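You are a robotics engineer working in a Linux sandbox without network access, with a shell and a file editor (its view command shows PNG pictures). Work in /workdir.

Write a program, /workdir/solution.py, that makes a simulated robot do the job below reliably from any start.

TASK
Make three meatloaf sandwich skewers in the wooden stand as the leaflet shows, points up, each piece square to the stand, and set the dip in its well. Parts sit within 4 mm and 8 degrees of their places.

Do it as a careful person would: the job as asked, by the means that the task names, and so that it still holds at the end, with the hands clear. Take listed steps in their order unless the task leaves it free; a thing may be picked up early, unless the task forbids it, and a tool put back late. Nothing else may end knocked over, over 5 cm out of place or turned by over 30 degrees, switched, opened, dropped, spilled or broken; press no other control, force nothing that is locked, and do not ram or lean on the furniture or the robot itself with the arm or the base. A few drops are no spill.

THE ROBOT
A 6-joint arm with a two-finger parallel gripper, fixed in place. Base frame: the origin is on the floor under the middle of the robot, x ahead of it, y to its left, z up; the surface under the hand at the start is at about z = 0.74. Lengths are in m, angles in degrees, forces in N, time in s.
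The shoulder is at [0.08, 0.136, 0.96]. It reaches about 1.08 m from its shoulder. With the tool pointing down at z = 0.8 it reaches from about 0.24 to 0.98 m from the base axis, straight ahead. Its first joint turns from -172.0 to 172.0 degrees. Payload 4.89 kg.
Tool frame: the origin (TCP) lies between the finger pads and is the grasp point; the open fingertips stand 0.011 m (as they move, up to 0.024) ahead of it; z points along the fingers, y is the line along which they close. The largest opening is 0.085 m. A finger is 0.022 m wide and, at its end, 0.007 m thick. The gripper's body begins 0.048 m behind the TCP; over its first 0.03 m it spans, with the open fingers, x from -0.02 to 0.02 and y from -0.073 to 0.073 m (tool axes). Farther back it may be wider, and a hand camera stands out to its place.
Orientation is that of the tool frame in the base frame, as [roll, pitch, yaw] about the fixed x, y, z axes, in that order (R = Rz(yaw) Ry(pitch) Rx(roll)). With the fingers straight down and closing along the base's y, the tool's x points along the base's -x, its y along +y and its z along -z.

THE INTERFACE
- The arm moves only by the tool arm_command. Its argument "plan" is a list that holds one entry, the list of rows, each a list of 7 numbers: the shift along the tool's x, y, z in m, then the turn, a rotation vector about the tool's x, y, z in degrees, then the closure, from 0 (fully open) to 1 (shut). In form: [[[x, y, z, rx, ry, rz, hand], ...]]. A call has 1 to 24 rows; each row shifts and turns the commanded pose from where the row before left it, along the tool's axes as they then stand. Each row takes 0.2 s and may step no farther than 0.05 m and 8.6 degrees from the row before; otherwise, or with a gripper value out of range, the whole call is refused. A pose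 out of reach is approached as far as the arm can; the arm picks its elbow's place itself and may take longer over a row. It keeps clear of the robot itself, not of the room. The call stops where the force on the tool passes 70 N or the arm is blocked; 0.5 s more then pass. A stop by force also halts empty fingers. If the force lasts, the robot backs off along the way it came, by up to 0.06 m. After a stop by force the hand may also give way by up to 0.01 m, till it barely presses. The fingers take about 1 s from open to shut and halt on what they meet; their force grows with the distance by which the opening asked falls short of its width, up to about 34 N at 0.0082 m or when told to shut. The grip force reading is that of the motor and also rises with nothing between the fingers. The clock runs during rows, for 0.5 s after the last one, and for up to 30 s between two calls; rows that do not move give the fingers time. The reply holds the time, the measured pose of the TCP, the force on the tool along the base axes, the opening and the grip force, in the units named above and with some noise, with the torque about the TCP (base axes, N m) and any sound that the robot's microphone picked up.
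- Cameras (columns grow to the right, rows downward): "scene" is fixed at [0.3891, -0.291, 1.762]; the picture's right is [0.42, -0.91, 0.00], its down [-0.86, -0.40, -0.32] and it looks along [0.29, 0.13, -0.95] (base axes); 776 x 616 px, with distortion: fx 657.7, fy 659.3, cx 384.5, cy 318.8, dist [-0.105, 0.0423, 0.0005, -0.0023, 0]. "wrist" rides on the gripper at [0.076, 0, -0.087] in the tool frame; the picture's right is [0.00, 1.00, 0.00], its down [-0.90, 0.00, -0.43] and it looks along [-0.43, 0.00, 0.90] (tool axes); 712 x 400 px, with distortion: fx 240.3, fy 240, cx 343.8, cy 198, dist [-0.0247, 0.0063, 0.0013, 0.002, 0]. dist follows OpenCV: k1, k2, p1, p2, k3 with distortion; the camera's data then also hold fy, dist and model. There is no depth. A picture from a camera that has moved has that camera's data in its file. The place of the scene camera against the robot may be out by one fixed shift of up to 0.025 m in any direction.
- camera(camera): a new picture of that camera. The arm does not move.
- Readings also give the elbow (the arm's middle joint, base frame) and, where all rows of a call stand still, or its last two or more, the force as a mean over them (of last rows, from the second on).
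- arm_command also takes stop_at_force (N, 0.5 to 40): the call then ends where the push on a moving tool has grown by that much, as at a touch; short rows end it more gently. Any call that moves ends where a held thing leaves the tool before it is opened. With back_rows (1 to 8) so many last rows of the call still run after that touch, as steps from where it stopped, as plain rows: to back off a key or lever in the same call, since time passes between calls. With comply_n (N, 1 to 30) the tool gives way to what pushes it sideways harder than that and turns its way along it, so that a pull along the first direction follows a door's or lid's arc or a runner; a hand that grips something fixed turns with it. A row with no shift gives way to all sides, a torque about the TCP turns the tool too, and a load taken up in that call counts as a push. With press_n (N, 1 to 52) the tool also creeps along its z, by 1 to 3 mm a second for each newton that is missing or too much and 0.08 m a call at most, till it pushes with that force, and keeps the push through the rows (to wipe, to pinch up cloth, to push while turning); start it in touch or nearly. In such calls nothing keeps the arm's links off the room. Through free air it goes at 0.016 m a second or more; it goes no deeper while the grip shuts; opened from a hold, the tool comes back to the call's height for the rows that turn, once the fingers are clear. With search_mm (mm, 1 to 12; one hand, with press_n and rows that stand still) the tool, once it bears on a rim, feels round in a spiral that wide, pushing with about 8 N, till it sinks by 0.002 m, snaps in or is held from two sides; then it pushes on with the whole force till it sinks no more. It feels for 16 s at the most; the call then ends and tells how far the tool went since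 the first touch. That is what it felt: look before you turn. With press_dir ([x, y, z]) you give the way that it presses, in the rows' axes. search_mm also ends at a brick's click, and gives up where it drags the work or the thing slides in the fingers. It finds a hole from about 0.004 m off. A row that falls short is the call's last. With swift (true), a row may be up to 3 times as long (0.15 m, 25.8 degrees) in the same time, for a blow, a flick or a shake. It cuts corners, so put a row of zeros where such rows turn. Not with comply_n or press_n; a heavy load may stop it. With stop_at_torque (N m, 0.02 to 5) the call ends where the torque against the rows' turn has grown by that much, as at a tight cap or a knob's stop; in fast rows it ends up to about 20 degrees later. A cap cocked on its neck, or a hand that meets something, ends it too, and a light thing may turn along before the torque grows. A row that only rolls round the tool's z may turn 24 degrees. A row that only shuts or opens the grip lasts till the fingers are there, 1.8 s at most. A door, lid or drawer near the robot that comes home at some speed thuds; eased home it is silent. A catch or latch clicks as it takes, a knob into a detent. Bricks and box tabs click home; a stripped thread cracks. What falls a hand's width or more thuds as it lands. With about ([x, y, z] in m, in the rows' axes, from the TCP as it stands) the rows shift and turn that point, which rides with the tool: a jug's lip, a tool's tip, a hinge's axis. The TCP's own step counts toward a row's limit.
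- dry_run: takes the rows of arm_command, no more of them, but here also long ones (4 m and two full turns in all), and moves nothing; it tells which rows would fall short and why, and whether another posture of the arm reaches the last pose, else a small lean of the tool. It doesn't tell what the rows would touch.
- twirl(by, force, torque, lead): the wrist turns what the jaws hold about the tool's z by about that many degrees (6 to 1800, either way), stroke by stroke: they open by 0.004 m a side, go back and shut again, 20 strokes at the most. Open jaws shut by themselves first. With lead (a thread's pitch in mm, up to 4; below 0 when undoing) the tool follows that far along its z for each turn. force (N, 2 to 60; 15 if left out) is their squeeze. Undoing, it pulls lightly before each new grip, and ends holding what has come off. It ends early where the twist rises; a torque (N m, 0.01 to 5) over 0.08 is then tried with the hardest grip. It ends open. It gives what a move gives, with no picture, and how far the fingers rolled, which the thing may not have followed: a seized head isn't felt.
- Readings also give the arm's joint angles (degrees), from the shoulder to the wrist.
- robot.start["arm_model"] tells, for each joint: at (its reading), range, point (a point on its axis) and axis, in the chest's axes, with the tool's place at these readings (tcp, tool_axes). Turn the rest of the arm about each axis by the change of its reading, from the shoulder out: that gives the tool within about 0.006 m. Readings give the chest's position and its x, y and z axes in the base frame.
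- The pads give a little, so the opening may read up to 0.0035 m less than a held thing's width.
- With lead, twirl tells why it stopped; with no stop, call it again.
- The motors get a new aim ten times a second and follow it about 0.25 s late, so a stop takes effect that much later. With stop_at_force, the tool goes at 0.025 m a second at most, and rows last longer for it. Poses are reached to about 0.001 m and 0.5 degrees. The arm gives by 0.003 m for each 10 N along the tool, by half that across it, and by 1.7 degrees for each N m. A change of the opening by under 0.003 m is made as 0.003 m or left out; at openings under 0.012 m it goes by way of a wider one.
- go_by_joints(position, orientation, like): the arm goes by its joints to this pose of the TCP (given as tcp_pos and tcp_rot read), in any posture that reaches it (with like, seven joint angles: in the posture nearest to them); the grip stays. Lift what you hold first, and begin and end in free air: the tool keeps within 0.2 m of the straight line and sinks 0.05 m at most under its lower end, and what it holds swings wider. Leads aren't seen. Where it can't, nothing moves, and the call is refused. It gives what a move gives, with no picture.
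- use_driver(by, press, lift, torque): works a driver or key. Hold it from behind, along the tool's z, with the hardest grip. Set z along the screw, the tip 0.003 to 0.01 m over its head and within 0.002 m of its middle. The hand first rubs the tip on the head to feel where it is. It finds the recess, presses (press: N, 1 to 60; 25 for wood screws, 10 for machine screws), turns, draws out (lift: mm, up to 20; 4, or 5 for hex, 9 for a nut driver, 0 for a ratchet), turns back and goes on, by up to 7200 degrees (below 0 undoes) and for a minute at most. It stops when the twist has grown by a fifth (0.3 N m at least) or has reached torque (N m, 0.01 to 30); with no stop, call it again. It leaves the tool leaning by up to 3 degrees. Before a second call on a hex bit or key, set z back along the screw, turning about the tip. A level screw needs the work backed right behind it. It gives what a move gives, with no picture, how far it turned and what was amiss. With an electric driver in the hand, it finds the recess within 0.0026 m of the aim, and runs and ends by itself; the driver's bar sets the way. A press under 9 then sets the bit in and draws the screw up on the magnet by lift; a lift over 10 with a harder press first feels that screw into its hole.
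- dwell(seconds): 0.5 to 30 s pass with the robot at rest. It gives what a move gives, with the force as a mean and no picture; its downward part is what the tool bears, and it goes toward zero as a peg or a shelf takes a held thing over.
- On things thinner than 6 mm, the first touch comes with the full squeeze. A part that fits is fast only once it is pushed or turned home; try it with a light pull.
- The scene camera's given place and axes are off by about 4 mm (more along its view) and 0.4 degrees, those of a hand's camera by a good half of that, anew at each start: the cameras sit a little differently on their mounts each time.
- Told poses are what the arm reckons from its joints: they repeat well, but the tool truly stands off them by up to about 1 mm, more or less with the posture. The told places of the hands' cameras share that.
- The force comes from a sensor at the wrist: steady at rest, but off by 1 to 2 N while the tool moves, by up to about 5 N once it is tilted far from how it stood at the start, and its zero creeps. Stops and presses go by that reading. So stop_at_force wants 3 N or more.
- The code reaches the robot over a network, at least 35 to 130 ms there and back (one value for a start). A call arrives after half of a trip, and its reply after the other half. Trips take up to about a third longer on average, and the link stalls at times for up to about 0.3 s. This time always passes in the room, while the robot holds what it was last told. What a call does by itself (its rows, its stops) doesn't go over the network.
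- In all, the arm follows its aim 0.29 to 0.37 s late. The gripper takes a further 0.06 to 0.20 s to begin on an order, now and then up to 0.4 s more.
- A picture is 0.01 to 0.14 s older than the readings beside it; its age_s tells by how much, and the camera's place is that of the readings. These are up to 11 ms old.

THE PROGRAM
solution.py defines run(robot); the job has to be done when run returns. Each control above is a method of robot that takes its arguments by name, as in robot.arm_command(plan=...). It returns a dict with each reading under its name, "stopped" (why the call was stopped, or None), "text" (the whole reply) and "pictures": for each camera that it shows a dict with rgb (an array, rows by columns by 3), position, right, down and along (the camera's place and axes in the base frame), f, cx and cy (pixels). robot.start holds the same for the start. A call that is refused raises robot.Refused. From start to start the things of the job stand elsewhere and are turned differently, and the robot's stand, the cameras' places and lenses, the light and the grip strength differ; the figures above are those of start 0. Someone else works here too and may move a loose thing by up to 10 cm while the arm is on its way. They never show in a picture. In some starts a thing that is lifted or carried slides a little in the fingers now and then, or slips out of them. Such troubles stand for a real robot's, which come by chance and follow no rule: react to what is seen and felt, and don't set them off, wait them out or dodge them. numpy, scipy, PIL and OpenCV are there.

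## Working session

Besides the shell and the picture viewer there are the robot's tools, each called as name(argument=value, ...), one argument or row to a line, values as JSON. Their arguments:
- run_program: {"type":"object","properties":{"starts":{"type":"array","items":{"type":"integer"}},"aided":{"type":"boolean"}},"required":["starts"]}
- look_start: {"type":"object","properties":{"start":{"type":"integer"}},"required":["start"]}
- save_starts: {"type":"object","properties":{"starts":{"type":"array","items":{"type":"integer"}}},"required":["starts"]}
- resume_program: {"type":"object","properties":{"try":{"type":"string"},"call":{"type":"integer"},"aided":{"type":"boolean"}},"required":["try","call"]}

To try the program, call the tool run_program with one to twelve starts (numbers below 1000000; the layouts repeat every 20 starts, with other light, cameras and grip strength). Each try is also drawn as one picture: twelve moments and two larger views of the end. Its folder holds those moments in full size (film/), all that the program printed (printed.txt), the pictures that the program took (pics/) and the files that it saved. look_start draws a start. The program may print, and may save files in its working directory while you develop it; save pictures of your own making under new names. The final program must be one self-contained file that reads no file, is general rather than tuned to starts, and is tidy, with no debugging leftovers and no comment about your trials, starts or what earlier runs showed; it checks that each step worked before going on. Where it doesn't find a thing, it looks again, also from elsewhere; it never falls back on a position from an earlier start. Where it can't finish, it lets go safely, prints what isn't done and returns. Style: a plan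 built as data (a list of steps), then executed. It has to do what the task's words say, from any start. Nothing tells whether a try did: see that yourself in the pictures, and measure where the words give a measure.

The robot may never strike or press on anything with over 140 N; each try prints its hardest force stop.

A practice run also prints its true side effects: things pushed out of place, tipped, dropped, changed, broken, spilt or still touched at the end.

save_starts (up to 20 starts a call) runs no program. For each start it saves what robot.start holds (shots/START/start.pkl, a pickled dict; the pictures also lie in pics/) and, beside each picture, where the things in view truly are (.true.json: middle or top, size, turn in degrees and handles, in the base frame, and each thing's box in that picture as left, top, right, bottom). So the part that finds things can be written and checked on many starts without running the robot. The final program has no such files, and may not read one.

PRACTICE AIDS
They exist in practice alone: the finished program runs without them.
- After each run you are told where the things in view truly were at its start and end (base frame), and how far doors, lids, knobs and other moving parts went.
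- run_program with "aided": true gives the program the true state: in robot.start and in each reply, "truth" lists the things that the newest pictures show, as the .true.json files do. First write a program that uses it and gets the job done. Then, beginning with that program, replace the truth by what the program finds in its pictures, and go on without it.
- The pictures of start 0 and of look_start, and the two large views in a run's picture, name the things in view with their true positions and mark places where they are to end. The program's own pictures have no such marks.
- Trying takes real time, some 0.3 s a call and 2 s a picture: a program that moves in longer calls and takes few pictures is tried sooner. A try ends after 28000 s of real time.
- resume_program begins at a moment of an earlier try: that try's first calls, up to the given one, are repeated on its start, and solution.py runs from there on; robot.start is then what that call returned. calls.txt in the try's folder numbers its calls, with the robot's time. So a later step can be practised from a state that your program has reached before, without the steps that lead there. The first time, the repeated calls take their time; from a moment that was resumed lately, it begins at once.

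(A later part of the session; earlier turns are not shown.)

```bash
cd /workdir && cat src/d_things.py src/d_tstray.py
```

```text
# --------------------------------------------------------------------------- the loose things

@dataclass
class Sighting:
    """The hole of a piece in one view, with the look of the face round it."""
    view: View
    point: np.ndarray
    colour: np.ndarray
    uneven: float
    mottle: float


def ground_in_view(view, z, step):
    """A level grid under the camera, and where the view on it is steep enough to judge."""
    height = view.position[2] - z
    grid = plane_grid(at_height(view.position, z), (1.25 * height,) * 2, step)
    good = view.sees(grid) & (np.linalg.norm(grid - at_height(view.position, z), axis=-1) < 1.25 * height)
    rows, columns = np.flatnonzero(good.any(1)), np.flatnonzero(good.any(0))
    return grid[rows[0]:rows[-1] + 1, columns[0]:columns[-1] + 1]


def face_look(view, top):
    """The colour of a piece's face, how its hue changes round the hole, and how mottled it is."""
    colours = view.colours(top + np.stack([circle(radius, 32) for radius in (0.009, 0.0115, 0.014)], 1))
    colour = np.median(colours, (0, 1))
    uneven = np.percentile(np.linalg.norm(hue_of(colours).mean(1) - hue_of(colour), axis=-1), 85) - 0.3 * saturation(colour) ** 2
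    green = np.log(colours[..., 1] + 8.0)
    mottle = np.median(np.abs(green - (np.roll(green, 2, 0) + np.roll(green, -2, 0)) / 2))
    return colour, uneven, mottle


def saturation(colour):
    return float(np.linalg.norm(hue_of(colour)))


def hue_miss(colour, kind, cast=0.0):
    """The distance of a colour's hue from those of a kind; where red or green is clipped, it may truly be brighter."""
    boosts = (plane_grid(np.array([0.3, 0.3, 0.0]), (0.3, 0.3), 0.1) * (colour > 250)).reshape(-1, 3)
    pale, deep = np.array(kind.hues)
    hues = hue_of(colour * np.exp(boosts)) - cast - pale
    share = np.clip(hues @ (deep - pale) / np.sum((deep - pale) ** 2), 0, 1)
    return float(np.min(np.linalg.norm(hues - share[:, None] * (deep - pale), axis=1) + 0.1 * boosts.max(1)))


def looks_like(colour, kind, cast):
    return hue_miss(colour, kind, cast) < 0.08 + 0.11 * saturation(colour)


def colour_cast(views, board):
    """The tint of light and camera, read off the board."""
    grid = plane_grid(np.zeros(3), board.size[:2] / 2, 0.01) @ board.axes.T + board.top
    colours = np.vstack([view.colours(grid)[view.sees(grid)] for view in views])
    return np.median(hue_of(colours[blueness(colours) > 0.9]), 0) - BOARD_HUE


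def spot_foods(view, board_z):
    """Pierced pieces in one view: a dark dot in an evenly coloured face."""
    found = []
    for dot in find_dots(view, ground_in_view(view, board_z + 0.012, 0.001), FOOD_HOLE):
        colour, uneven, mottle = face_look(view, dot)
        if uneven < 0.35 and min(hue_miss(colour, kind) for kind in FOODS) < 0.25:
            dot = centre_dot(view, dot, FOOD_HOLE)
            if dot is not None:
                found.append(Sighting(view, dot, colour, uneven, mottle))
    return found


def match_holes(sightings, board_z):
    """Group sightings of the same hole; gives (point, sightings) for each hole."""
    def agrees(sighting, point):
        gap = np.linalg.norm(sighting.view.slide(sighting.point, point) - point)
        return gap < 0.008 * np.linalg.norm(point - sighting.view.position)

    groups = []
    for index, a in enumerate(sightings):
        for b in sightings[:index]:
            apart = unit(a.point - a.view.position) @ unit(b.point - b.view.position) < np.cos(np.radians(12))
            if a.view is not b.view and apart and flat_distance(a.point, b.point) < 0.08:
                point, _ = triangulate([(a.view, a.point), (b.view, b.point)])
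                if -0.008 < point[2] - board_z < 0.075 and agrees(a, point):
                    group = [s for s in sightings if agrees(s, point)]
                    groups.append(group)
    holes, used = [], set()
    for group in sorted(groups, key=len, reverse=True):
        if len(group) > 1 and not used & set(map(id, group)):
            used |= set(map(id, group))
            holes.append((triangulate([(s.view, s.point) for s in group])[0], group))
    return holes


def outline(shape):
    """Points on the upper edge of a kind or a block, in runs of four, and the outward direction at each."""
    if shape.is_round:
        outward = circle(1.0, 48)
        return (outward * shape.size / 2).reshape(-1, 4, 3), outward.reshape(-1, 4, 3)
    outward = np.repeat(circle(1.0, 4), 12, 0)
    lengthwise = np.cross(UP, outward) * np.tile(np.linspace(-0.42, 0.42, 12), 4)[:, None]
    return ((outward / 2 + lengthwise) * shape.size).reshape(-1, 4, 3), outward.reshape(-1, 4, 3)


def edge_support(views, shape, tops, axes):
    """How well the pictures show the edges of a kind or a block, from 0 to 1, for each of a stack of poses."""
    rim, outward = outline(shape)
    rim, outward = (np.einsum("nij,rkj->nrki", axes, v) for v in (rim - 0.0004 * outward, outward))
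    normal = axes[:, None, None, :, 2]
    upper = rim + tops[:, None, None] - 0.0004 * normal
    total = weights = 0.0
    for view in views:
        sight = unit(upper - view.position)
        across = unit(np.cross(np.cross(normal, outward), sight))
        across *= 0.9 * np.linalg.norm(tops[0] - view.position) / view.focal[0]
        facing = np.clip(-(sight * outward).sum(-1).mean(-1) / 0.15, 0, 1)
        for points, weight in ((upper, 1 - 0.6 * facing), (upper - normal * (shape.size[2] - 0.0008), 0.6 * facing)):
            jump = np.log((view.colours(points + across) + 8.0) / (view.colours(points - across) + 8.0))
            jump = np.linalg.norm(jump.mean(2), axis=-1)
            weight = weight * view.sees(points).all(-1)
            total = total + (weight * jump / (jump + 0.25)).sum(-1)
            weights = weights + weight.sum(-1)
    return total / np.maximum(weights, 1e-6)


def leaning_axes(rows):
    """Axes for rows of (yaw, lean about x, lean about y), in degrees."""
    lean = Rotation.from_rotvec(np.column_stack([rows[:, 1:], np.zeros(len(rows))]), degrees=True)
    return (lean * Rotation.from_euler("z", rows[:, :1], degrees=True)).as_matrix()


def fit_piece(views, kind, top, may_lie_flat):
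    """The pose of a piece whose hole is at top, and the support that its edges give."""
    def score(rows):
        return edge_support(views, kind, np.tile(top, (len(rows), 1)), leaning_axes(rows))

    yaws = [0.0] if kind.is_round else np.arange(0.0, 90.0, 4.0)
    spin = 0.0 if kind.is_round else 2.0
    rows = np.array([(yaw, 0, 0) for yaw in yaws])
    flat = climb(score, rows[score(rows).argmax()], (spin, 0, 0), 5)
    rows = np.array([(yaw, *lean[:2]) for yaw in yaws for tilt in (8, 15, 22, 29, 37) for lean in circle(tilt, 2 + tilt // 2)])
    leaning = max((climb(score, row, (spin, 3, 3), 8) for row in rows[np.argsort(-score(rows))[:3]]), key=lambda fit: fit[1])
    is_flat = may_lie_flat and (np.hypot(*leaning[0][1:]) < 8 or leaning[1] < 1.1 * flat[1])
    row, support = flat if is_flat else leaning
    return Block.of(kind, top, leaning_axes(row[None])[0]), support


def readings_of(top, group, rests, cast):
    """For each kind that a hole's face may belong to, the merit of that reading and the piece."""
    colour = max((sighting.colour for sighting in group), key=saturation)
    nearest = sorted((sighting.view for sighting in group), key=lambda view: np.linalg.norm(view.position - top))[:3]
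    readings = {}
    for kind in FOODS:
        if looks_like(colour, kind, cast):
            may_lie_flat = min(abs(top[2] - kind.height - z) for z in rests) < 0.003
            piece, support = fit_piece(nearest, kind, top, may_lie_flat)
            hovers = piece.tilt < 5 and not may_lie_flat
            readings[kind] = support - hue_miss(colour, kind, cast) - 0.1 * hovers, piece
            piece.merit=readings[kind][0]; piece.colour=colour; piece.all=readings #DBG
    return readings


def find_foods(views, board, stand, cast, wanted, expected):
    """The loose pieces that at least two of the views show; in doubt they are taken for the expected kinds."""
    board_z = board.top[2]
    rests = board_z, board_z - BOARD_THICKNESS, stand.top[2]
    holes = [readings_of(top, group, rests, cast)
             for top, group in match_holes([s for view in views for s in spot_foods(view, board_z)], board_z)
             if wanted(top) and min(s.uneven for s in group) < 0.06 and np.median([s.mottle for s in group]) < 0.1]
    seats = [(kind, 0.2) for kind in expected] + [(kind, 0.35) for kind in FOODS for _ in holes]
    gains = np.array([[hole[kind][0] - least if kind in hole else 0.0 for kind, least in seats] for hole in holes])
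    gains = gains.reshape(len(holes), len(seats)).clip(0)
    return [holes[i][seats[j][0]][1] for i, j in zip(*optimize.linear_sum_assignment(-gains)) if gains[i, j] > 0]


def rim_support(views, tops, axes):
    """How well the pictures show the pot's white rim, from 0 to 1, for each of a stack of poses."""
    outward = np.einsum("nij,kj->nki", axes, circle(1.0, 32))
    total = weights = 0.0
    for view in views:
        reach = max(0.0028, 2.2 * np.linalg.norm(tops[0] - view.position) / view.focal[0])
        inner, rim, outer = (np.log(view.colours(tops[:, None] + outward * (DIP_RIM + k * reach)) + 8.0) for k in (-1, 0, 1))
        step_in = (rim - inner)[..., 1:].mean(-1).clip(0)
        step_out = (rim - outer).max(-1).clip(0)
        seen = view.sees(tops[:, None] + outward * DIP_RIM)
        total = total + (seen * (0.6 * step_in / (step_in + 0.4) + 0.4 * step_out / (step_out + 0.2))).sum(-1)
        weights = weights + seen.sum(-1)
    return total / np.maximum(weights, 24)


def fit_pot(views, guess):
    """The pose of the pot whose rim is near a guess, and the support that the rim gives."""
    def score(rows):
        return rim_support(views, rows[:, :3], leaning_axes(np.column_stack([np.zeros(len(rows)), rows[:, 3:]])))

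    fits = []
    for lean in (np.zeros(3), *circle(18.0, 6)):
        rows = np.array([(*point, *lean[:2]) for dz in np.arange(-0.012, 0.013, 0.004)
                         for point in plane_grid(guess + UP * dz, (0.012, 0.012), 0.002).reshape(-1, 3)])
        fits.append(climb(score, rows[score(rows).argmax()], (0.001, 0.001, 0.002, 5, 5)))
    row, support = max(fits, key=lambda fit: fit[1])
    if np.hypot(*row[3:]) < 6:
        row, support = climb(score, (*row[:3], 0, 0), (0.0005, 0.0005, 0.0005, 0, 0), 6)
    return Block.of(DIP, row[:3], leaning_axes(np.array([[0, *row[3:]]]))[0]), support


def find_pot(views, board, foods):
    """The pot as a red disc inside a white rim; None if the views do not show it."""
    step = 0.002
    rim_z = board.top[2] + DIP.height - 0.004
    guesses = []
    for view in views:
        grid = ground_in_view(view, rim_z - 0.006, step)
        red = np.clip((hue_of(view.colours(grid))[..., 0] - 0.5) / 0.3, 0, 1) * view.sees(grid)
        red = ndimage.gaussian_filter(red, 0.008 / step) * (board.beside(grid) < BOARD_MARGIN)
        for index in peaks(red, 0.3, 15):
            if all(flat_distance(view.slide(grid[index], food.top), food.top) > 0.02 for food in foods):
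                guesses.append((red[index], grid[index]))
    best, pot, tried = 0.42, None, []
    for _, guess in sorted(guesses, key=lambda guess: -guess[0]):
        if len(tried) < 10 and best < 0.55 and all(flat_distance(guess, other) > 0.02 for other in tried):
            tried.append(guess)
            guess = at_height(np.mean([g for _, g in guesses if flat_distance(g, guess) < 0.02], 0), rim_z)
            showing = [view for view in views if view.sees(guess + circle(0.02, 8)).all()]
            showing = sorted(showing, key=lambda view: np.linalg.norm(view.position - guess))[:3]
            if len(showing) > 1:
                thing, support = fit_pot(showing, guess)
                if support > best:
                    best, pot = support, thing
    return pot


def fit_stand(views, guess, reach):
    """The stand placed by its edges, within reach of a guess; None if the views show no such edges."""
    def axes_of(rows):
        return guess.axes @ leaning_axes(np.column_stack([rows[:, 2], np.zeros((len(rows), 2))]))

    def score(rows):
        return edge_support(views, guess, guess.top + rows[:, :2] @ guess.axes[:, :2].T, axes_of(rows))

    shifts = plane_grid(np.zeros(3), (reach, reach), 0.001).reshape(-1, 3)
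    rows = np.array([(x, y, yaw) for x, y, _ in shifts for yaw in np.arange(-300 * reach, 301 * reach, 0.3)])
    row, support = climb(score, rows[score(rows).argmax()], (0.0005, 0.0005, 0.15), 8)
    dbg('fit_stand', row * [1000, 1000, 1], round(support, 2))
    return Block(guess.point(*row[:2]), axes_of(row[None])[0], STAND_SIZE) if support > 0.3 else None


def sight_top(view, thing, reach):
    """Where one view puts the middle of a thing's top, within reach and in the plane of that top; else None."""
    if thing.kind is not DIP:
        return centre_dot(view, thing.top, FOOD_HOLE, thing.axes, reach)

    def score(shifts):
        return rim_support([view], thing.top + shifts @ thing.axes[:, :2].T, np.tile(thing.axes, (len(shifts), 1, 1)))

    shifts = plane_grid(np.zeros(3), (reach, reach), 0.001).reshape(-1, 3)[:, :2]
    shift, support = climb(score, shifts[score(shifts).argmax()], (0.0005, 0.0005), 6)
    dbg('rim', round(support, 2))
    return thing.top + thing.axes[:, :2] @ shift if support > 0.35 else None


def lies_as_known(view, thing):
    """Whether a view shows a thing where it is thought to be, and turned that way."""
    top = sight_top(view, thing, 0.004)
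    dbg('lies_as_known', None if top is None else (thing.local(top) * 1000, thing.kind is DIP or edge_support([view], thing.kind, top[None], thing.axes[None])))
    if top is None or np.linalg.norm(top - thing.top) > 0.0025:
        return False
    return thing.is_round or edge_support([view], thing.kind, top[None], thing.axes[None])[0] > 0.25


def fit_stacked(views, kind, top, cast):
    """The pose of a level piece on a skewer, with its top near a point; None if there is no such piece."""
    def score(rows):
        return edge_support(views, kind, rows[:, :3], leaning_axes(np.column_stack([rows[:, 3], np.zeros((len(rows), 2))])))

    yaws = [0.0] if kind.is_round else np.arange(-45.0, 45.0, 3.0)
    rows = np.array([(*point, yaw) for point in plane_grid(top, (0.0036, 0.0036), 0.0012).reshape(-1, 3) for yaw in yaws])
    row, support = climb(score, rows[score(rows).argmax()], (0.0006, 0.0006, 0.0006, 0.0 if kind.is_round else 1.5))
    colour = max((face_look(view, row[:3])[0] for view in views), key=saturation)
    dbg('fit_stacked', kind.name, (row[:3] - top) * 1000, row[3], round(support, 2), colour, round(hue_miss(colour, kind, cast), 2))
    return Block.of(kind, row[:3], turn("z", row[3])) if support > 0.3 and looks_like(colour, kind, cast) else None
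# --------------------------------------------------------------------------- a skewer that has gone astray

ROD_SECTION = 0.0012 * np.array([-3, -1, 0, 1, 3])      # beside it, on it, beside it
UPRIGHT = 0.98                                          # upward part of the direction of a skewer that stands


def tones(colours):
    """Colours in terms that set steel apart: its hue counts for more than its glint."""
    return np.concatenate([2.2 * hue_of(colours), np.log(colours.mean(-1, keepdims=True) + 8.0)], -1)


def rod_look(sections):
    """How much tones at ROD_SECTION look like a thin rod on an even ground, from 0 to 1."""
    left, inner, right = sections[..., :1, :], sections[..., 1:4, :], sections[..., 4:, :]
    differs = np.sqrt(np.minimum(*(np.linalg.norm(inner - side, axis=-1) for side in (left, right)))).mean(-1) ** 2
    differs = (differs - 0.5 * np.linalg.norm(left - right, axis=-1)[..., 0]).clip(0)
    return differs / (differs + 0.25)


def rod_axes(along):
    """Axes with z along a rod and y level."""
    level = unit(np.cross(UP, along) + [0.0, 1e-9, 0.0])
    return np.column_stack([np.cross(level, unit(along)), level, unit(along)])


def rod_sections(view, lines, shares, offsets):
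    """Tones across each of a stack of lines, given by their ends, and whether the view shows them."""
    along = lines[:, 1:] - lines[:, :1]
    points = lines[:, :1] + along * shares[:, None]
    across = unit(np.cross(along, points - view.position))
    return tones(view.colours(points[:, :, None] + across[:, :, None] * offsets[:, None])), view.sees(points)


def rod_support(views, lines, samples=12):
    """How well the views agree on a rod along each of a stack of lines."""
    total = looks = 0.0
    for view in views:
        sections, seen = rod_sections(view, lines, np.linspace(0.0, 1.0, samples), ROD_SECTION)
        share = seen.mean(1)
        total = total + share * np.log(0.05 + (rod_look(sections) * seen).mean(1) / np.maximum(share, 0.01))
        looks = looks + share
    return (np.exp(total / np.maximum(looks, 0.01)) - 0.05) * (looks > 2)


def thin_lines(view, middle, clutter, count=10):
    """The stretches of thin line that stand out most in a view, laid on the level of a point."""
    step, half = ROD_SECTION[3], 0.032
    found = []
    for yaw in range(0, 180, 5):
        grid = middle + plane_grid(np.zeros(3), (0.2, 0.2), step) @ turn("z", yaw).T
        image = tones(view.colours(grid))
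        look = rod_look(np.stack([np.roll(image, round(offset / step), 1) for offset in ROD_SECTION], -2))
        look *= view.sees(grid) & (clutter.distance(grid) > 0.015)
        look = ndimage.uniform_filter1d(look, round(2 * half / step), axis=0, mode="constant")
        found += [(look[index], grid[index], turn("z", yaw)[:, 0]) for index in peaks(look, 0.15, 25)[:count]]
    lines = []
    for _, point, along in sorted(found, key=lambda line: -line[0]):
        if all(np.linalg.norm(point - np.linspace(*line, 5), axis=1).min() > 0.012 for line in lines):
            lines.append(np.array([point - half * along, point + half * along]))
    return lines[:count]


def refine_line(views, line):
    """Shift the ends of a line sideways on to the rod that the views show there."""
    def shifted(rows):
        return line + rows.reshape(-1, 2, 2) @ rod_axes(line[1] - line[0])[:, :2].T

    row, _ = climb(lambda rows: rod_support(views, shifted(rows), 60), np.zeros(4), (0.001,) * 4, 14)
    return shifted(row)[0]


def skewer_on(views, line):
    """The skewer on a line, its point at the end that tapers."""
    step = 0.0005
    along, lengths, offsets = unit(line[1] - line[0]), np.arange(-220, 221) * step, np.arange(-9, 10) * 0.0004
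    evidence = 0.0
    for view in views:
        (section,), (seen,) = rod_sections(view, line.mean(0) + np.array([[0 * along, along]]), lengths, offsets)
        left, right = section[:, :2].mean(1), section[:, -2:].mean(1)
        grounds = left[:, None], right[:, None], np.linspace(left, right, len(offsets), axis=1)
        differs = np.min([np.linalg.norm(section - ground, axis=-1) for ground in grounds], axis=0)
        evidence = evidence + (np.tanh(differs / 0.25) - 0.55) * seen[:, None]
    skewer_on.evidence = evidence #DBG

    def fit(sign):
        below = SKEWER.height / 2 - sign * np.arange(-105, 106) * step
        shape = np.abs(offsets) < SKEWER.width / 2 * np.clip(below / SKEWER_POINT, 0.15, 1)[:, None]
        scores = sum(np.correlate(column, mask.astype(float)) for column, mask in zip(evidence.T, shape.T))
        return scores.max(), lengths[105 + scores.argmax()], sign

    fits = [fit(sign) for sign in ((np.sign(along[2]),) if abs(along[2]) > UPRIGHT else (1, -1))]
    _, middle, sign = max(fits)
    dbg('skewer_on', along * sign, abs(fits[0][0] - fits[-1][0]))
    return Block.of(SKEWER, line.mean(0) + along * (middle + sign * SKEWER.height / 2), rod_axes(sign * along))


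def shaft_line(skewer):
    """The ends of the part of a skewer that is as thick as can be."""
    return np.array([skewer.point(z=-SKEWER_POINT), skewer.point(z=0.002 - SKEWER.height)])


def fit_stray(views, line):
    """The skewer near a line, and the support that the views give it; a line that runs on loses support."""
    for _ in range(2):
        skewer = skewer_on(views, refine_line(views, line))
        line = shaft_line(skewer)
    beyond = [[skewer.point(z=z), skewer.point(z=z + 0.025)] for z in (0.005, -SKEWER.height - 0.03)]
    support, *runs_on = rod_support(views, np.array([line, *beyond]), 40)
    return skewer, support - 0.5 * max(runs_on)


def can_rest(skewer, blocks, table_z):
    """Whether a skewer is clear of the blocks and yet borne by them on both sides of its middle, or stands in one."""
    axis = np.linspace(skewer.top, skewer.point(z=-SKEWER.height), 21)
    gaps = np.min([axis[:, 2] - table_z, *(block.distance(axis) for block in blocks)], axis=0)
    if skewer.axes[2, 2] > UPRIGHT:
        return gaps[-1] < 0.004 and gaps[:14].min() > 0.0
    return gaps.min() > -0.004 and max(gaps[:12].min(), gaps[9:].min()) < 0.007


def find_stray(views, middle, blocks, clutter):
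    """A skewer near a point, in any pose that the blocks allow; None if the views show none."""
    heights = middle[2] + np.arange(-0.036, 0.1, 0.004)
    guesses = []
    for view in views:
        for line in thin_lines(view, middle, clutter):
            first, second = ([view.slide(end, at_height(end, z)) for z in heights] for end in line)
            lines = np.array([(a, b) for a in first for b in second if np.linalg.norm(a - b) < SKEWER.height])
            inner = np.linspace(lines[:, 0], lines[:, 1], 5)
            free = np.min([block.distance(inner).mean(0) for block in (*blocks, clutter)], axis=0) > 0.0
            support = rod_support(views, lines) * free
            guesses.append((support.max(), lines[support.argmax()]))
    fits = [fit_stray(views, line) for support, line in sorted(guesses, key=lambda guess: -guess[0])[:8] if support > 0.2]
    fits = [(skewer, support) for skewer, support in fits if support > 0.2 and can_rest(skewer, blocks, clutter.table_z)
            and clutter.distance(at_height(skewer.middle, clutter.table_z)[None]) > 0.012]
    dbg('find_stray', [(fit[0].middle, round(fit[1], 2)) for fit in fits])
    return max(fits, key=lambda fit: fit[1])[0] if fits else None
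```

```bash
cd /workdir && cat src/e_hand.py src/g_plan.py
```

```text
# --------------------------------------------------------------------------- the arm

FULL_OPENING = 0.085
PAD_HALF_WIDTH = 0.011
PALM = 0.048                        # behind the TCP
CAMERA = np.array([0.076, 0.0, -0.087])
BASE_AXIS = np.array([0.06, 0.0, 0.96])
ARM_SPAN = 0.802                    # shoulder to wrist with the elbow still a little bent
WRIST_ASIDE, WRIST_LINK, WRIST_TO_TCP, WRIST_RADIUS = 0.134, 0.100, 0.242, 0.07
ROLL_LIMIT = 160.0
FIRM = 2.0                          # grip force that is enough for food, which dents from 7 N on
STILL = (0.0,) * 6
HOP = 0.018
HOVER = 0.032                       # over a thing, before taking it and after leaving it


def fingertip(opening):
    """How far the fingertips stand ahead of the TCP."""
    return 0.011 + 0.92 * (np.sqrt(0.05715 ** 2 - (opening / 2 - 0.0049) ** 2) - 0.043)


def heading(axes):
    """The tool's yaw, as in pointing_down."""
    return float(np.degrees(np.arctan2(-axes[0, 1], axes[1, 1])))


def hand_boxes(opening):
    """The hand as boxes (low corner, high corner) in the tool frame; the last three are out of the camera's view."""
    tip, half = fingertip(opening), opening / 2
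    finger = [((-PAD_HALF_WIDTH, half, tip - 0.007), (PAD_HALF_WIDTH, half + 0.0075, tip)),
              ((-PAD_HALF_WIDTH, half, tip - 0.038), (PAD_HALF_WIDTH, half + 0.0125, tip - 0.007)),
              ((-0.02, half, tip - 0.065), (0.02, half + 0.031, tip - 0.038)),
              ((-0.02, half, -0.10), (0.02, min(half + 0.045, 0.074), tip - 0.065))]
    boxes = finger + [((x0, -y1, z0), (x1, -y0, z1)) for (x0, y0, z0), (x1, y1, z1) in finger]
    boxes += [((-0.02, -0.045, -0.08), (0.02, 0.045, -PALM)),
              ((-0.04, -0.04, -0.20), (0.04, 0.04, -0.08)),
              ((0.068, -0.018, -0.12), (0.107, 0.018, -0.078)),
              ((-0.062, -0.022, -0.127), (-0.035, 0.022, -0.078))]
    return np.array(boxes)


def box_points(low, high, spacing=np.inf):
    """Points on the faces of a box; its corners alone if no spacing is given."""
    lines = [np.linspace(a, b, 2 + int((b - a) / spacing)) for a, b in zip(low, high)]
    points = np.stack(np.meshgrid(*lines), -1).reshape(-1, 3)
    return points[(np.isclose(points, low) | np.isclose(points, high)).any(1)]


@lru_cache(maxsize=None)
def hand_points(opening):
    return np.vstack([box_points(low, high, 0.004 if high[2] > -0.02 else 0.009) for low, high in hand_boxes(opening)])


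def wrist_joints(position, axes):
    """The middles of the two wrist housings and the arm's azimuth for a tool pose."""
    last = position - WRIST_TO_TCP * axes[:, 2]
    out = last - BASE_AXIS
    azimuth = np.arctan2(out[1], out[0]) - np.arcsin(min(1.0, WRIST_ASIDE / np.hypot(out[0], out[1])))
    shoulder_axis = np.array([-np.sin(azimuth), np.cos(azimuth), 0.0])
    first = last - WRIST_ASIDE * shoulder_axis - WRIST_LINK * unit(np.cross(axes[:, 2], shoulder_axis))
    return np.array([first, last]), np.degrees(azimuth)


def in_reach(position, axes):
    joints, azimuth = wrist_joints(position, axes)
    return 0.25 < np.linalg.norm(joints[0] - BASE_AXIS) < ARM_SPAN and abs(azimuth - heading(axes)) < ROLL_LIMIT


def drawn_in(position, axes):
    """The position, drawn toward the robot as far as needed to be within the span of the arm."""
    inward = unit(at_height(BASE_AXIS - position, 0.0))
    for _ in range(20):
        excess = np.linalg.norm(wrist_joints(position, axes)[0][0] - BASE_AXIS) - ARM_SPAN
        if excess < 0:
            break
        position = position + inward * (excess + 0.0005)
    return position


def between(start, end, share):
    """The pose at a share of the way between two poses; the tool never turns through its back."""
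    yaws = heading(start[1]), heading(end[1])
    first, last = turn("z", -yaws[0]) @ start[1], turn("z", -yaws[1]) @ end[1]
    lean = Rotation.from_rotvec(share * Rotation.from_matrix(first.T @ last).as_rotvec()).as_matrix()
    return start[0] + share * (end[0] - start[0]), turn("z", yaws[0] + share * (yaws[1] - yaws[0])) @ first @ lean


def route(start, end, step):
    """Poses from one to another, at most a step or a row apart, straight where that keeps them in reach."""
    swing = abs(heading(end[1]) - heading(start[1])) + np.degrees(np.arccos(np.clip(start[1][:, 2] @ end[1][:, 2], -1, 1)))
    count = int(max(1, np.ceil(np.linalg.norm(end[0] - start[0]) / step), np.ceil(swing / 7.5)))
    while True:
        inner = [between(start, end, k / count) for k in range(1, count)]
        poses = [start, *((drawn_in(*pose), pose[1]) for pose in inner), end]
        if count > 200 or max(np.linalg.norm(b[0] - a[0]) for a, b in zip(poses, poses[1:])) < 0.049:
            return poses
        count += 1 + count // 4


class Hand:
    """Moves the tool to poses in the base frame and keeps track of the commanded pose and of what is held."""

    def __init__(self, robot):
        self.robot = robot
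        self.reading = robot.start
        self.position, self.axes = self.measured()
        self.opening = FULL_OPENING
        self.mount = np.zeros(6)
        self.load = None            # what is held, as a Block in the tool frame

    def measured(self):
        axes = Rotation.from_euler("xyz", self.reading["tcp_rot"], degrees=True).as_matrix()
        return np.array(self.reading["tcp_pos"], float), axes

    def command(self, rows, **options):
        """Run rows with the present opening; gives the reason if something stopped the arm."""
        closure = float(np.clip(1 - self.opening / FULL_OPENING, 0, 1))
        try:
            self.reading = self.robot.arm_command(plan=[[[*map(float, row), closure] for row in rows]], **options)
        except self.robot.Refused as refusal:
            raise Trouble(f"the robot refused a move ({refusal})") from refusal
        stopped = self.reading["stopped"]
        if stopped:
            self.position, self.axes = self.measured()
            dbg('stopped', stopped[:60], self.reading['force'], self.position, self.reading['width'], self.reading['finger_force'])
        return stopped

    def move(self, position, axes=None, step=0.045, force=None):
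        """Go to a pose; with a force, stop at a touch.  Tells whether the pose was reached."""
        end = np.array(position, float), self.axes if axes is None else axes
        options = {} if force is None else {"stop_at_force": force}
        for _ in range(8):
            poses = route((self.position, self.axes), end, step)[:24]
            rows = [[*(a[1].T @ (b[0] - a[0])), *Rotation.from_matrix(a[1].T @ b[1]).as_rotvec(degrees=True)]
                    for a, b in zip(poses, poses[1:])]
            stopped = self.command(rows + [STILL], **options)
            on_track = not stopped and np.linalg.norm(self.measured()[0] - poses[-1][0]) < 0.004
            self.position, self.axes = between(poses[-1], self.measured(), 0.3 if on_track else 1.0)
            self.mind_load()
            if on_track and poses[-1] is end:
                return True
            if stopped and "left the tool" not in stopped:
                break
        if force is None:
            raise Trouble(f"the arm did not get there ({stopped or 'out of reach'})")
        return False

    def shift(self, way, step=0.012, force=None):
        return self.move(drawn_in(self.position + way, self.axes), step=step, force=force)

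    def carry(self, position, axes):
        """Go to a pose.  A skewer hangs far enough to catch on things if it slides, so it is taken there in hops.

        Gives how far it has slid; the hand has risen by as much.
        """
        if self.load is None or self.load.kind is not SKEWER or abs(self.slant) > 10:
            self.move(position, axes)
            return 0.0
        slid = 0.0
        for spot, tool_axes in route((self.position, self.axes), (position, axes), HOP)[1:]:
            slid += self.make_up_for_slide()
            self.move(spot + UP * slid, tool_axes)
        return slid + self.make_up_for_slide()

    def make_up_for_slide(self):
        """Look at the held skewer's point and rise by as much as it has slid; gives that length."""
        slide = sight_point(self.look(), self.to_base(self.load))
        dbg('point', None if slide is None else round(slide * 1000, 1), round(float(sight_point.wedge.max()), 2))
        if slide is None or slide < 0.003:
            return 0.0
        self.load.top = self.load.point(z=-slide)
        self.shift(UP * slide)
        return slide

    def set_opening(self, opening):
        self.opening = float(np.clip(opening, 0.0, FULL_OPENING))
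        self.command([STILL] * 2)

    def close_on(self, kind):
        """Close for a light hold; tells whether the opening then suits such a thing."""
        for opening in kind.grips:
            if opening != kind.grips[0]:
                self.set_opening(kind.width + 0.004)        # the jaws make no small changes
            self.set_opening(opening)
            self.command([STILL])
            dbg('grip', kind.name, round(opening * 1000, 1), self.reading['width'], self.reading['finger_force'], self.reading['force'])
            if self.reading["finger_force"] > FIRM:
                break
        return max(kind.width - 0.005, kind.width / 2) < self.reading["width"] < kind.width + 0.003

    def mind_load(self):
        """Notice the loss of what is held; where the fingers do not feel it clearly, look for it."""
        if self.load is not None:
            felt = self.reading["width"] > self.opening + 0.0006 and self.reading["finger_force"] > FIRM
            if not felt and (self.load.kind is SKEWER or self.sight_load() is None):
                name, self.load = self.load.kind.name, None
                raise Trouble(f"the {name} slipped out of the fingers")

    def hold(self, thing):
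        """Note a thing as held: the pads have centred it and turned it square to themselves."""
        self.load = self.to_tool(thing)
        self.load = Block.of(thing.kind, self.load.top * [1, 0, 1], turn("y", 180.0 + self.slant))

    def release(self, opening):
        self.load = None
        self.set_opening(opening)

    def sight_load(self):
        """How far a picture puts the held thing from its noted place, in the tool frame; None if it is not seen.

        One that is held edge-on to the camera can only be felt.
        """
        if unit(CAMERA - self.load.top) @ self.load.axes[:, 2] < 0.35:
            return np.zeros(3) if self.reading["finger_force"] > FIRM / 3 else None
        held = self.to_base(self.load)
        top = sight_top(self.look(), held, 0.010)
        dbg('load', held.kind.name, self.load.top * 1000, None if top is None else self.measured()[1].T @ (top - held.top) * 1000, self.reading['finger_force'])
        return None if top is None else self.measured()[1].T @ (top - held.top)

    def sees_load(self):
        """Whether the thing just gripped is seen near its noted place, which is then corrected."""
        off = self.sight_load()
        if off is None or np.linalg.norm(off) > 0.004:
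            return False
        self.load.top = self.load.top + off
        return True

    def load_stays(self):
        """Whether the held thing is still between the pads.  One that seems nearer to the camera has slid down."""
        off = self.sight_load()
        if off is None or abs(off[1]) > 0.002 or not -0.0025 < off[0] < 0.007:
            return False
        if off[0] > 0.0015:
            sight = self.load.top + off - CAMERA
            off = off - sight * off[0] / sight[0]
        self.load.top = self.load.top + off
        return True

    def check_load(self):
        if not self.load_stays():
            raise Trouble(f"the {self.load.kind.name} has shifted in the fingers")

    @property
    def slant(self):
        """How far the held thing is turned about the closing axis from standing upright under the hand."""
        return float(np.degrees(np.arctan2(-self.load.axes[0, 2], -self.load.axes[2, 2])))

    def outline(self):
        """Points on the hand and on what it holds, in the tool frame."""
        points = hand_points(self.opening)
        return points if self.load is None else np.vstack([points, self.load.surface()])

    def to_tool(self, block):
        position, axes = self.measured()
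        return Block(axes.T @ (block.top - position), axes.T @ block.axes, block.size, block.is_round, block.kind)

    def to_base(self, block):
        position, axes = self.measured()
        return Block(position + axes @ block.top, axes @ block.axes, block.size, block.is_round, block.kind)

    def pose_for(self, top, axes):
        """The tool pose that gives the held thing this pose."""
        tool_axes = axes @ self.load.axes.T
        return top - tool_axes @ self.load.top, tool_axes

    def look(self):
        position, axes = self.measured()
        picture = self.robot.camera(camera="wrist")["pictures"]["wrist"]
        boxes = hand_boxes(self.reading["width"])[:-3]
        return View(picture, self.mount, [position + box_points(*box) @ axes.T for box in boxes])

    def look_past_load(self):
        view = self.look()
        if self.load is not None:
            view.cover(self.to_base(self.load).surface())
        return view


# --------------------------------------------------------------------------- the plan

@dataclass
class Step:
    aim: str
    action: Callable
    check: Callable
    arguments: tuple = ()


LAYERS = ((TOAST,) * 3, (MEATLOAF,) * 3, (TOMATO, CHEESE, CUCUMBER), (TOAST,) * 3)     # from the end without the well
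PLAN = [
    Step("find the stand", Cell.locate_stand, Cell.stand_is_known),
    Step("find the rack and the parts", Cell.map_board, Cell.board_is_mapped),
    *(Step(f"stand skewer {place + 1} in its hole", Cell.plant_skewer, Cell.skewer_stands, (place,)) for place in range(3)),
    *(Step(f"thread {kind.name} on skewer {place + 1} as layer {level + 1}", Cell.thread, Cell.piece_is_on,
           (place, level, kind))
      for level, layer in enumerate(LAYERS) for place, kind in enumerate(layer)),
    Step("set the dip in its well", Cell.set_dip, Cell.dip_is_in),
    Step("take the hand away", Cell.withdraw, Cell.hand_is_clear),
]
ATTEMPTS = 6


def attempt(aim, action, *arguments):
    """The action's result; if it meets trouble, say so and give None."""
    try:
        return action(*arguments)
    except (Trouble, ValueError, LookupError) as trouble:
        if not isinstance(trouble, Trouble): print(_tb.format_exc()) #DBG
        print(f"{aim}: {trouble}")


def carry_out(cell, step):
    """Try a step until its check passes."""
    for _ in range(ATTEMPTS):
        dbg('STEP', step.aim, cell.hand.reading['clock'])
        attempt(step.aim, step.action, cell, *step.arguments)
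        for _ in range(ATTEMPTS):
            if cell.hand.load is not None:
                attempt("free the hand", cell.lay_down)
        if attempt(step.aim, step.check, cell, *step.arguments):
            return True
    return False


def run(robot):
    cell = Cell(robot)
    for index, step in enumerate(PLAN):
        if not carry_out(cell, step):
            attempt("let go", cell.let_go)
            print("Not done:", "; ".join(later.aim for later in PLAN[index:]))
            return
    print("The three skewers and the dip are in the stand.")
```

```bash
cd /workdir && sed -n 1,370p src/f_job.py
```

```text
# --------------------------------------------------------------------------- the work

LOOKOUTS = ((0.54, -0.12, 1.12), (0.54, 0.20, 1.12), (0.50, -0.42, 1.12), (0.36, -0.10, 1.15), (0.68, -0.10, 1.12))
LOOK_HEIGHT = 0.130                 # of the TCP over the stand: a held piece clears the skewers
SURVEY_HEIGHT = 0.280
SURVEYS = (                         # TCP places from the middle of the stand; later sets fill the gaps
    [(-0.06, y) for y in (0.33, 0.11, -0.11, -0.33)] + [(0.10, y) for y in (-0.33, -0.11, 0.11, 0.33)],
    [(0.02, y) for y in (0.44, 0.22, 0.0, -0.22, -0.44)] + [(-0.16, y) for y in (-0.44, -0.22, 0.0, 0.22, 0.44)],
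    [(0.18, y) for y in (0.55, 0.36, 0.18, 0.0, -0.18, -0.36, -0.55)] + [(-0.10, y) for y in (-0.55, 0.55)])
CALIBRATION_POSES = (               # x, y, z from the middle hole; yaw, pitch
    (0.00, 0.00, 0.125, 0, 0), (0.01, 0.00, 0.075, 0, 0), (0.00, 0.00, 0.125, 0, -25), (0.04, 0.00, 0.125, 0, 25),
    (0.01, 0.06, 0.125, 45, 0), (0.02, 0.06, 0.125, 90, 0), (0.01, -0.06, 0.125, -45, 0), (0.02, -0.06, 0.125, -90, 0))
ROUND_SKEWER = ((-0.06, -0.085), (-0.065, 0.0), (-0.06, 0.085))    # camera places from what is looked at
BESIDE = ((-0.07, -0.09), (-0.07, 0.09))
FURTHER = ((-0.02, -0.11), (-0.12, 0.0), (-0.02, 0.11))
STRAY_SEARCH = ((0.05, 0.03), (-0.10, 0.03), (0.02, 0.24), (0.02, -0.20))
ROUND_STRAY = ((0.035, -0.05), (-0.035, -0.05), (-0.035, 0.05), (0.035, 0.05))     # along it and across it
TOUCH = 3.5
CREEP = 0.0012                      # row length where a touch would dent something
SKEWER_GRIP = 0.032                 # below its point
SKEWER_OPENING = 0.018
RACK_SLOTS = (1, 0, -1)
PROBES = sorted(((0.0011 * along, 0.001 * across) for along in range(-4, 5) for across in (0, -1, 1)),
                key=lambda probe: np.hypot(probe[0], 1.8 * probe[1]))    # along the pads and across them
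GRASP_PITCHES = (0, *(sign * pitch for pitch in (12, 20, 28, 36, 44, 52) for sign in (-1, 1)))
SQUARE_ENOUGH = 6.0


@dataclass
class Grasp:
    position: np.ndarray
    axes: np.ndarray
    opening: float
    merit: float


def is_handy(thing):
    """Whether the arm reaches a thing in a way by which it can be put in its place, without reaching over it."""
    pitches = (-45, 45) if thing.kind is SKEWER else (0,)
    turns = [thing.axes @ pointing_down(spin, pitch) for spin in (0, 180) for pitch in pitches]
    return any(axes[2, 2] < -0.6 and axes[0, 2] > -0.1 and in_reach(thing.middle + UP * 0.05, axes) for axes in turns)


class Cell:
    """What is known of the table, and the actions that the plan is made of."""

    def __init__(self, robot):
        self.hand = Hand(robot)
        self.stand = self.board = self.rack = self.clutter = self.cast = None
        self.things = []                                # the loose ones
        self.unfound = 0                                # how many the last full search did not find
        self.twist = 0                                  # turn of the jaws on round things, new for each try
        self.racked = RACK_SLOTS                        # slots of the rack that hold a skewer
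        self.shafts = {}                                # skewers in the stand, by place
        self.stacks = [[] for _ in STAND_HOLES]         # the pieces on each, as last seen

    # ---- room to move

    def stack_top(self, place):
        return stand_holes(self.stand)[place] + UP * sum(piece.kind.height for piece in self.stacks[place])

    @property
    def stacked(self):
        return [piece for stack in self.stacks for piece in stack]

    @property
    def point_z(self):
        return self.stand.top[2] - STAND_HOLE_DEPTH + SKEWER.height

    def obstacles(self):
        rod = np.array([0.012, 0.012, SKEWER.height])
        points = [self.rack.point(y=slot * RACK_PITCH, z=SKEWER.height - RACK_SIZE[2]) for slot in self.racked]
        points += [at_height(self.stack_top(place), self.point_z) for place in self.shafts]
        rods = [Block(point, np.eye(3), rod, True) for point in points]
        return [self.stand, self.rack, *self.things, *self.stacked, *rods]

    def room(self, points, position, axes, blocks):
        """The least gap between the blocks and points that ride with the tool, or the wrist."""
        points = position + points @ axes.T
        joints, _ = wrist_joints(position, axes)
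        gaps = [self.clutter.distance(points).min() + 0.002, self.clutter.distance(joints).min() - WRIST_RADIUS]
        for block in blocks:
            reach = np.linalg.norm(block.size) / 2
            if flat_distance(block.middle, position) < reach + 0.25:
                near = points[points[:, 2] < block.top[2] + reach * np.sin(np.radians(block.tilt)) + 0.02]
                gaps += [block.distance(near).min(initial=1.0), block.distance(joints).min() - WRIST_RADIUS]
        return min(gaps)

    def ground_gap(self, points, position, axes):
        points = position + points @ axes.T
        return min(self.board.distance(points).min(), points[:, 2].min() - self.clutter.table_z)

    def travel(self, position, axes):
        """Go to a pose clear of everything, and low for as long as possible, so that nothing has far to fall."""
        hand = self.hand
        points, blocks = hand.outline(), self.obstacles()
        tallest = max((kind.height for kind in [thing.kind for thing in self.things] + self.missing()), default=0.006)
        poses = route((hand.position, hand.axes), (at_height(position, hand.position[2]), axes), 0.012)
        level = max(hand.position[2], *(self.board.top[2] + tallest + 0.006 - (points @ pose[1][2]).min() for pose in poses))
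        levels = []
        for spot, tool_axes in poses:
            while level < self.point_z + 0.14 and self.room(points, at_height(spot, level), tool_axes, blocks) < 0.01:
                level += 0.01
            levels.append(level)
        legs = [(position, axes, max(level, position[2]))]
        last_low = max(0, levels.count(levels[0]) - 3)
        if hand.load is not None and legs[0][2] > levels[0] + 0.02 and flat_distance(poses[last_low][0], hand.position) > 0.04:
            legs.insert(0, (*poses[last_low], levels[0]))
        slid = 0.0
        for spot, tool_axes, level in legs:
            if level + slid > hand.position[2] + 0.002:
                hand.shift(UP * (level + slid - hand.position[2]), step=0.045)
            if spot is not position or level > position[2] + 0.001:
                slid += hand.carry(drawn_in(at_height(spot, level + slid), tool_axes), tool_axes)
        hand.carry(position + UP * slid, axes)

    # ---- looking

    def view_from(self, spot, target):
        """A picture of a target with the camera as near to a spot as there is room for and the hand not in the way."""
        points, blocks = self.hand.outline(), self.obstacles()
        best = None
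        for yaw in self.stand.yaw + np.arange(-120, 121, 30):
            axes = pointing_down(yaw)
            for rise in np.arange(0.0, 0.16, 0.02):
                position = drawn_in(spot + UP * rise - axes @ CAMERA, axes)
                if self.room(points, position, axes, blocks) > 0.012:
                    break
            if in_reach(position, axes):
                camera = position + axes @ CAMERA
                sight = axes.T @ (target - camera)
                ahead = np.degrees(np.arctan2(-sight[0], sight[2]))
                cost = np.linalg.norm(camera - spot) + 0.01 * max(0, ahead - 24, -4 - ahead) + 0.0004 * abs(yaw)
                if best is None or cost < best[0]:
                    best = cost, position, axes
        if best is None:
            raise Trouble("a place to look from is out of reach")
        self.travel(*best[1:])
        return self.hand.look_past_load()

    def views_of(self, target, offsets, height=LOOK_HEIGHT):
        """Pictures of a target from camera places given as offsets in the stand's axes."""
        height += self.stand.top[2] - CAMERA[2]
        spots = [at_height(target + self.stand.axes[:, :2] @ offset, height) for offset in offsets]
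        if flat_distance(spots[-1], self.hand.position) < flat_distance(spots[0], self.hand.position):
            spots.reverse()
        return [self.view_from(spot, target) for spot in spots]

    def take_stock(self, views, covered=lambda point: True):
        """Replace what is known of the loose things, where the views cover them, by what they show."""
        def wanted(point):
            core = point - UP * 0.005 + circle(0.018, 12)
            return (covered(point) and self.board.beside(point) < BOARD_MARGIN
                    and all(flat_distance(point, self.stack_top(place)) > 0.008 for place in self.shafts)
                    and all(block.distance(core).min() > -0.002 for block in (self.stand, *self.stacked)))

        self.things = [thing for thing in self.things if not covered(thing.top)]
        self.things += find_foods(views, self.board, self.stand, self.cast, wanted, self.missing())
        foods = [thing for thing in self.things if thing.kind is not DIP]
        pot = find_pot(views, self.board, foods + self.stacked)
        if pot is not None and covered(pot.top):
            self.things = foods + [pot]

    def inspect(self, thing):
        """Look closely at a thing and at what lies round it, from more sides if it does not show at once."""
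        def covered(point):
            showing = [view for view in views if view.sees(point + circle(0.016, 8)).all()
                       and flat_distance(view.position, point) < 1.05 * (view.position[2] - point[2])]
            return len(showing) > 1

        views = []
        facing = 0.15 * self.stand.axes[:, :2].T @ thing.axes[:, 2]
        for offsets in (BESIDE, FURTHER):
            views += self.views_of(thing.top, offsets + facing)
            self.take_stock(views, covered)
            found = [other for other in self.things if other.kind is thing.kind and flat_distance(other.top, thing.top) < 0.11]
            if found and thing not in found and np.linalg.norm(views[0].position - views[-1].position) > 0.1:
                break
        return [other for other in found if other is not thing]

    def survey_views(self, places):
        hand, axes = self.hand, pointing_down(self.stand.yaw)
        height = self.stand.top[2] + SURVEY_HEIGHT
        hand.move(drawn_in(at_height(hand.position, height), hand.axes))
        views = []
        for x, y in places:
            hand.move(drawn_in(self.stand.point(x, y, SURVEY_HEIGHT), axes), axes)
            views.append(hand.look_past_load())
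        return views

    def missing(self):
        """The kinds of the parts that are not accounted for."""
        known = [thing.kind for thing in (*self.things, *self.stacked, self.hand.load) if thing is not None]
        return [kind for kind in (*FOODS, DIP) for _ in range(kind.count - known.count(kind))]

    def look_everywhere(self, views=()):
        """Go over the table, from ever more places, until every part is accounted for."""
        views = list(views)
        for places in SURVEYS[1 if views else 0:]:
            views += self.survey_views(places)
            self.take_stock(views)
            dbg('look_everywhere', len(self.things), [kind.name for kind in self.missing()])
            self.unfound = len(self.missing())
            if not self.unfound:
                return

    def is_stand_moved(self, stand):
        return np.linalg.norm(stand_holes(stand) - stand_holes(self.stand), axis=1).max() > 0.0015

    def shows_stand(self, views):
        """Whether views show the stand in its known place."""
        stand = fit_stand(views, self.stand, 0.002)
        return stand is not None and not self.is_stand_moved(stand)

    def refind_stand(self):
        """Find the stand anew; if it has been moved, so have the pieces on it."""
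        rough = find_stand(*self.survey_views([(0.0, 0.0)]))
        if rough is not None:
            yaw = self.stand.yaw + wrap(rough.yaw - self.stand.yaw, 180)
            rough = Block(at_height(rough.top, self.stand.top[2]), turn("z", yaw), STAND_SIZE)
            stand = fit_stand(self.views_of(rough.top, FURTHER), rough, 0.009)
            if stand is not None and self.is_stand_moved(stand):
                dbg('stand moved', self.stand.local(stand.top) * 1000, stand.yaw - self.stand.yaw)
                for piece in self.stacked:
                    piece.top, piece.axes = stand.point(*self.stand.local(piece.top)), stand.axes @ self.stand.axes.T @ piece.axes
                self.stand = stand

    def views_on_stand(self, spot, offsets):
        """Pictures of a spot given in the stand's axes, after making sure of where the stand is."""
        stand = self.stand
        views = self.views_of(stand.point(*spot), offsets)
        if not self.shows_stand(views):
            self.refind_stand()
        return views if self.stand is stand else self.views_of(self.stand.point(*spot), offsets)

    # ---- taking and leaving things

    def grasp_at(self, thing, axes, pitch, shift, blocks):
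        """The best grasp of a thing with these tool axes, shifted sideways from its middle; None if there is none."""
        normal, width = thing.axes[:, 2], thing.kind.width
        corner = np.array([PAD_HALF_WIDTH * np.sign(normal @ axes[:, 0]) * -1, 0.0, fingertip(width)])
        anchor = corner * [min(1.0, abs(pitch) / 40), 0, 1]
        sunk = -normal @ (axes @ (corner - anchor)) if pitch else 0.0
        aside = shift * np.cross(axes[:, 1], normal)
        full = min(0.014, 0.68 * thing.kind.height + 0.0005)
        for overlap in np.arange(full, 0.0045, -0.001):
            position = thing.top - normal * (overlap - sunk) + aside - axes @ anchor
            if not in_reach(position, axes) or not in_reach(position + normal * HOVER, axes):
                return None
            if min(self.ground_gap(hand_points(width + more), position, axes) for more in (0, 0.012)) > 0.0018:
                break
        else:
            return None
        best = None
        for gap in (0.006, 0.004, 0.0025):
            points = hand_points(width + 2 * gap)
            room = min(self.room(points, position + normal * back, axes, blocks) for back in (0, HOVER / 2))
            merit = min(gap, room) - 0.6 * (full - overlap) - 0.0001 * abs(pitch) - 0.2 * abs(shift) - 4e-6 * abs(heading(axes))
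            if room > 0.0005 and (best is None or merit > best.merit):
                best = Grasp(position, axes, width + 2 * gap, merit)
            if room > gap:
                break
        return best

    def best_grasp(self, thing):
        """The grasp that leaves the fingers most room; square on and centred where that is possible."""
        blocks = [block for block in self.obstacles() if block is not thing]
        best = None
        for pitch in GRASP_PITCHES:
            for shift in (0.0,) if thing.is_round else (0.0, -0.004, 0.004, -0.008, 0.008):
                if best is None or best.merit < 0.005 - 0.0001 * abs(pitch) - 0.2 * abs(shift):
                    for spin in range(self.twist, 360, 36) if thing.is_round else range(0, 360, 90):
                        grasp = self.grasp_at(thing, thing.axes @ pointing_down(spin, pitch), pitch, shift, blocks)
                        if grasp is not None and (best is None or grasp.merit > best.merit):
                            best = grasp
        return best

    def choose(self, kind):
        """The loose thing of this kind that is easiest to take, as seen from close by just now, and its grasp."""
        def easiest(things):
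            pairs = [(thing, self.best_grasp(thing)) for thing in things if thing.kind is kind]
            return max(pairs, key=lambda pair: pair[1].merit if pair[1] else -1, default=(None, None))

        self.twist = (self.twist + 15) % 36
        if len(self.missing()) > self.unfound or all(thing.kind is not kind for thing in self.things):
            self.look_everywhere()
        thing, _ = easiest(self.things)
        if thing is None:
            raise Trouble(f"no {kind.name} is to be seen")
        thing, grasp = easiest(self.inspect(thing))
        if thing is None:
            raise Trouble(f"the {kind.name} is not where it was")
        if grasp is None:
            raise Trouble(f"the fingers cannot get at the {kind.name}")
        return thing, grasp

    def close_round(self, thing, grasp, hover):
        """Come down on a thing from a hover and take hold of it."""
        hand, kind, normal = self.hand, thing.kind, thing.axes[:, 2]
        if not (hand.move(grasp.position + normal * 0.016, step=0.005, force=TOUCH)
                and hand.move(grasp.position, step=CREEP, force=TOUCH)):
            hand.move(hover, step=0.012)
            raise Trouble(f"a finger met something at the {kind.name}")
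        if not hand.close_on(kind):
            hand.set_opening(grasp.opening)
            hand.move(hover, step=0.012)
            raise Trouble(f"the fingers did not close on the {kind.name}")
        hand.hold(thing)

    def take(self, thing, grasp):
        hand, kind = self.hand, thing.kind
        dbg('take', kind.name, thing.top, 'yaw %.1f tilt %.1f' % (thing.yaw, thing.tilt), 'heading %.1f' % heading(grasp.axes), 'lean %.1f' % np.degrees(np.arccos(min(1, -grasp.axes[:, 2] @ thing.axes[:, 2]))), 'open %.1f merit %.1f' % (grasp.opening * 1000, grasp.merit * 1000))
        hover = grasp.position + thing.axes[:, 2] * HOVER
        hand.set_opening(grasp.opening)
        self.travel(hover, grasp.axes)
        if not lies_as_known(hand.look(), thing):
            raise Trouble(f"the {kind.name} is not where it was")
        self.close_round(thing, grasp, hover)
        if not hand.sees_load():
            hand.release(grasp.opening)
            hand.move(hover, step=0.012)
            raise Trouble(f"the {kind.name} is not between the fingers")
        self.things = [other for other in self.things if other is not thing]
        hand.move(hover, step=0.012)
        hand.check_load()

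    def lay_down(self):
        """Set the held thing on the nearest free part of the board, lying as flat as the hand allows."""
        hand, blocks = self.hand, self.obstacles()
        kind, points = hand.load.kind, hand.outline()
        rest = np.copysign(90.0, hand.slant) if kind is SKEWER else 0.0
        tilt = turn("y", hand.slant + np.clip(rest - hand.slant, -45, 45))
        spots = plane_grid(self.board.top, (0.4, 0.4), 0.01).reshape(-1, 3)
        free = np.min([-self.board.beside(spots) + 0.015, *(block.beside(spots) for block in blocks)], axis=0)
        cost = np.linalg.norm(spots - hand.position, axis=1) + 15 * np.maximum(0, 0.06 - free)
        for spot in spots[np.argsort(cost)[:400]]:
            for yaw in sorted(range(-150, 151, 30), key=lambda yaw: abs(yaw - heading(hand.axes))):
                thing = Block.of(kind, np.zeros(3), turn("z", yaw) @ tilt)
                thing.top = spot - at_height(thing.middle, thing.surface()[:, 2].min())
                position, axes = hand.pose_for(thing.top, thing.axes)
                if (in_reach(position + UP * 0.08, axes) and is_handy(thing)
                        and self.room(points, position, axes, blocks) > 0.008):
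                    return self.lay_as(thing)
        raise Trouble(f"there is no room to put the {kind.name} down")

    def lay_as(self, thing):
        hand = self.hand
        dbg('lay_as', thing.kind.name, thing.middle, thing.yaw, thing.tilt)
        position, axes = hand.pose_for(thing.top, thing.axes)
        self.travel(position + UP * HOVER, axes)
        if hand.move(position + UP * 0.014, step=0.004, force=TOUCH):
            hand.move(position + UP * 0.0003, step=CREEP, force=TOUCH)
        hand.release(thing.kind.width + 0.010)
        self.things.append(thing)
        hand.shift(UP * 0.06)

    def fetch(self, kind):
        """Take a thing of this kind; one that can be reached only at too great a slant is first laid better."""
        for _ in range(3):
            if kind is SKEWER:
                self.take_skewer()
            else:
                self.take(*self.choose(kind))
            if abs(self.hand.slant) < kind.slant:
                return
            self.lay_down()
        raise Trouble(f"the {kind.name} cannot be taken straight enough")

    def roomiest(self, top, yaws):
        """Of the given turns for the held thing at a place, the one that leaves the hand most room."""
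```

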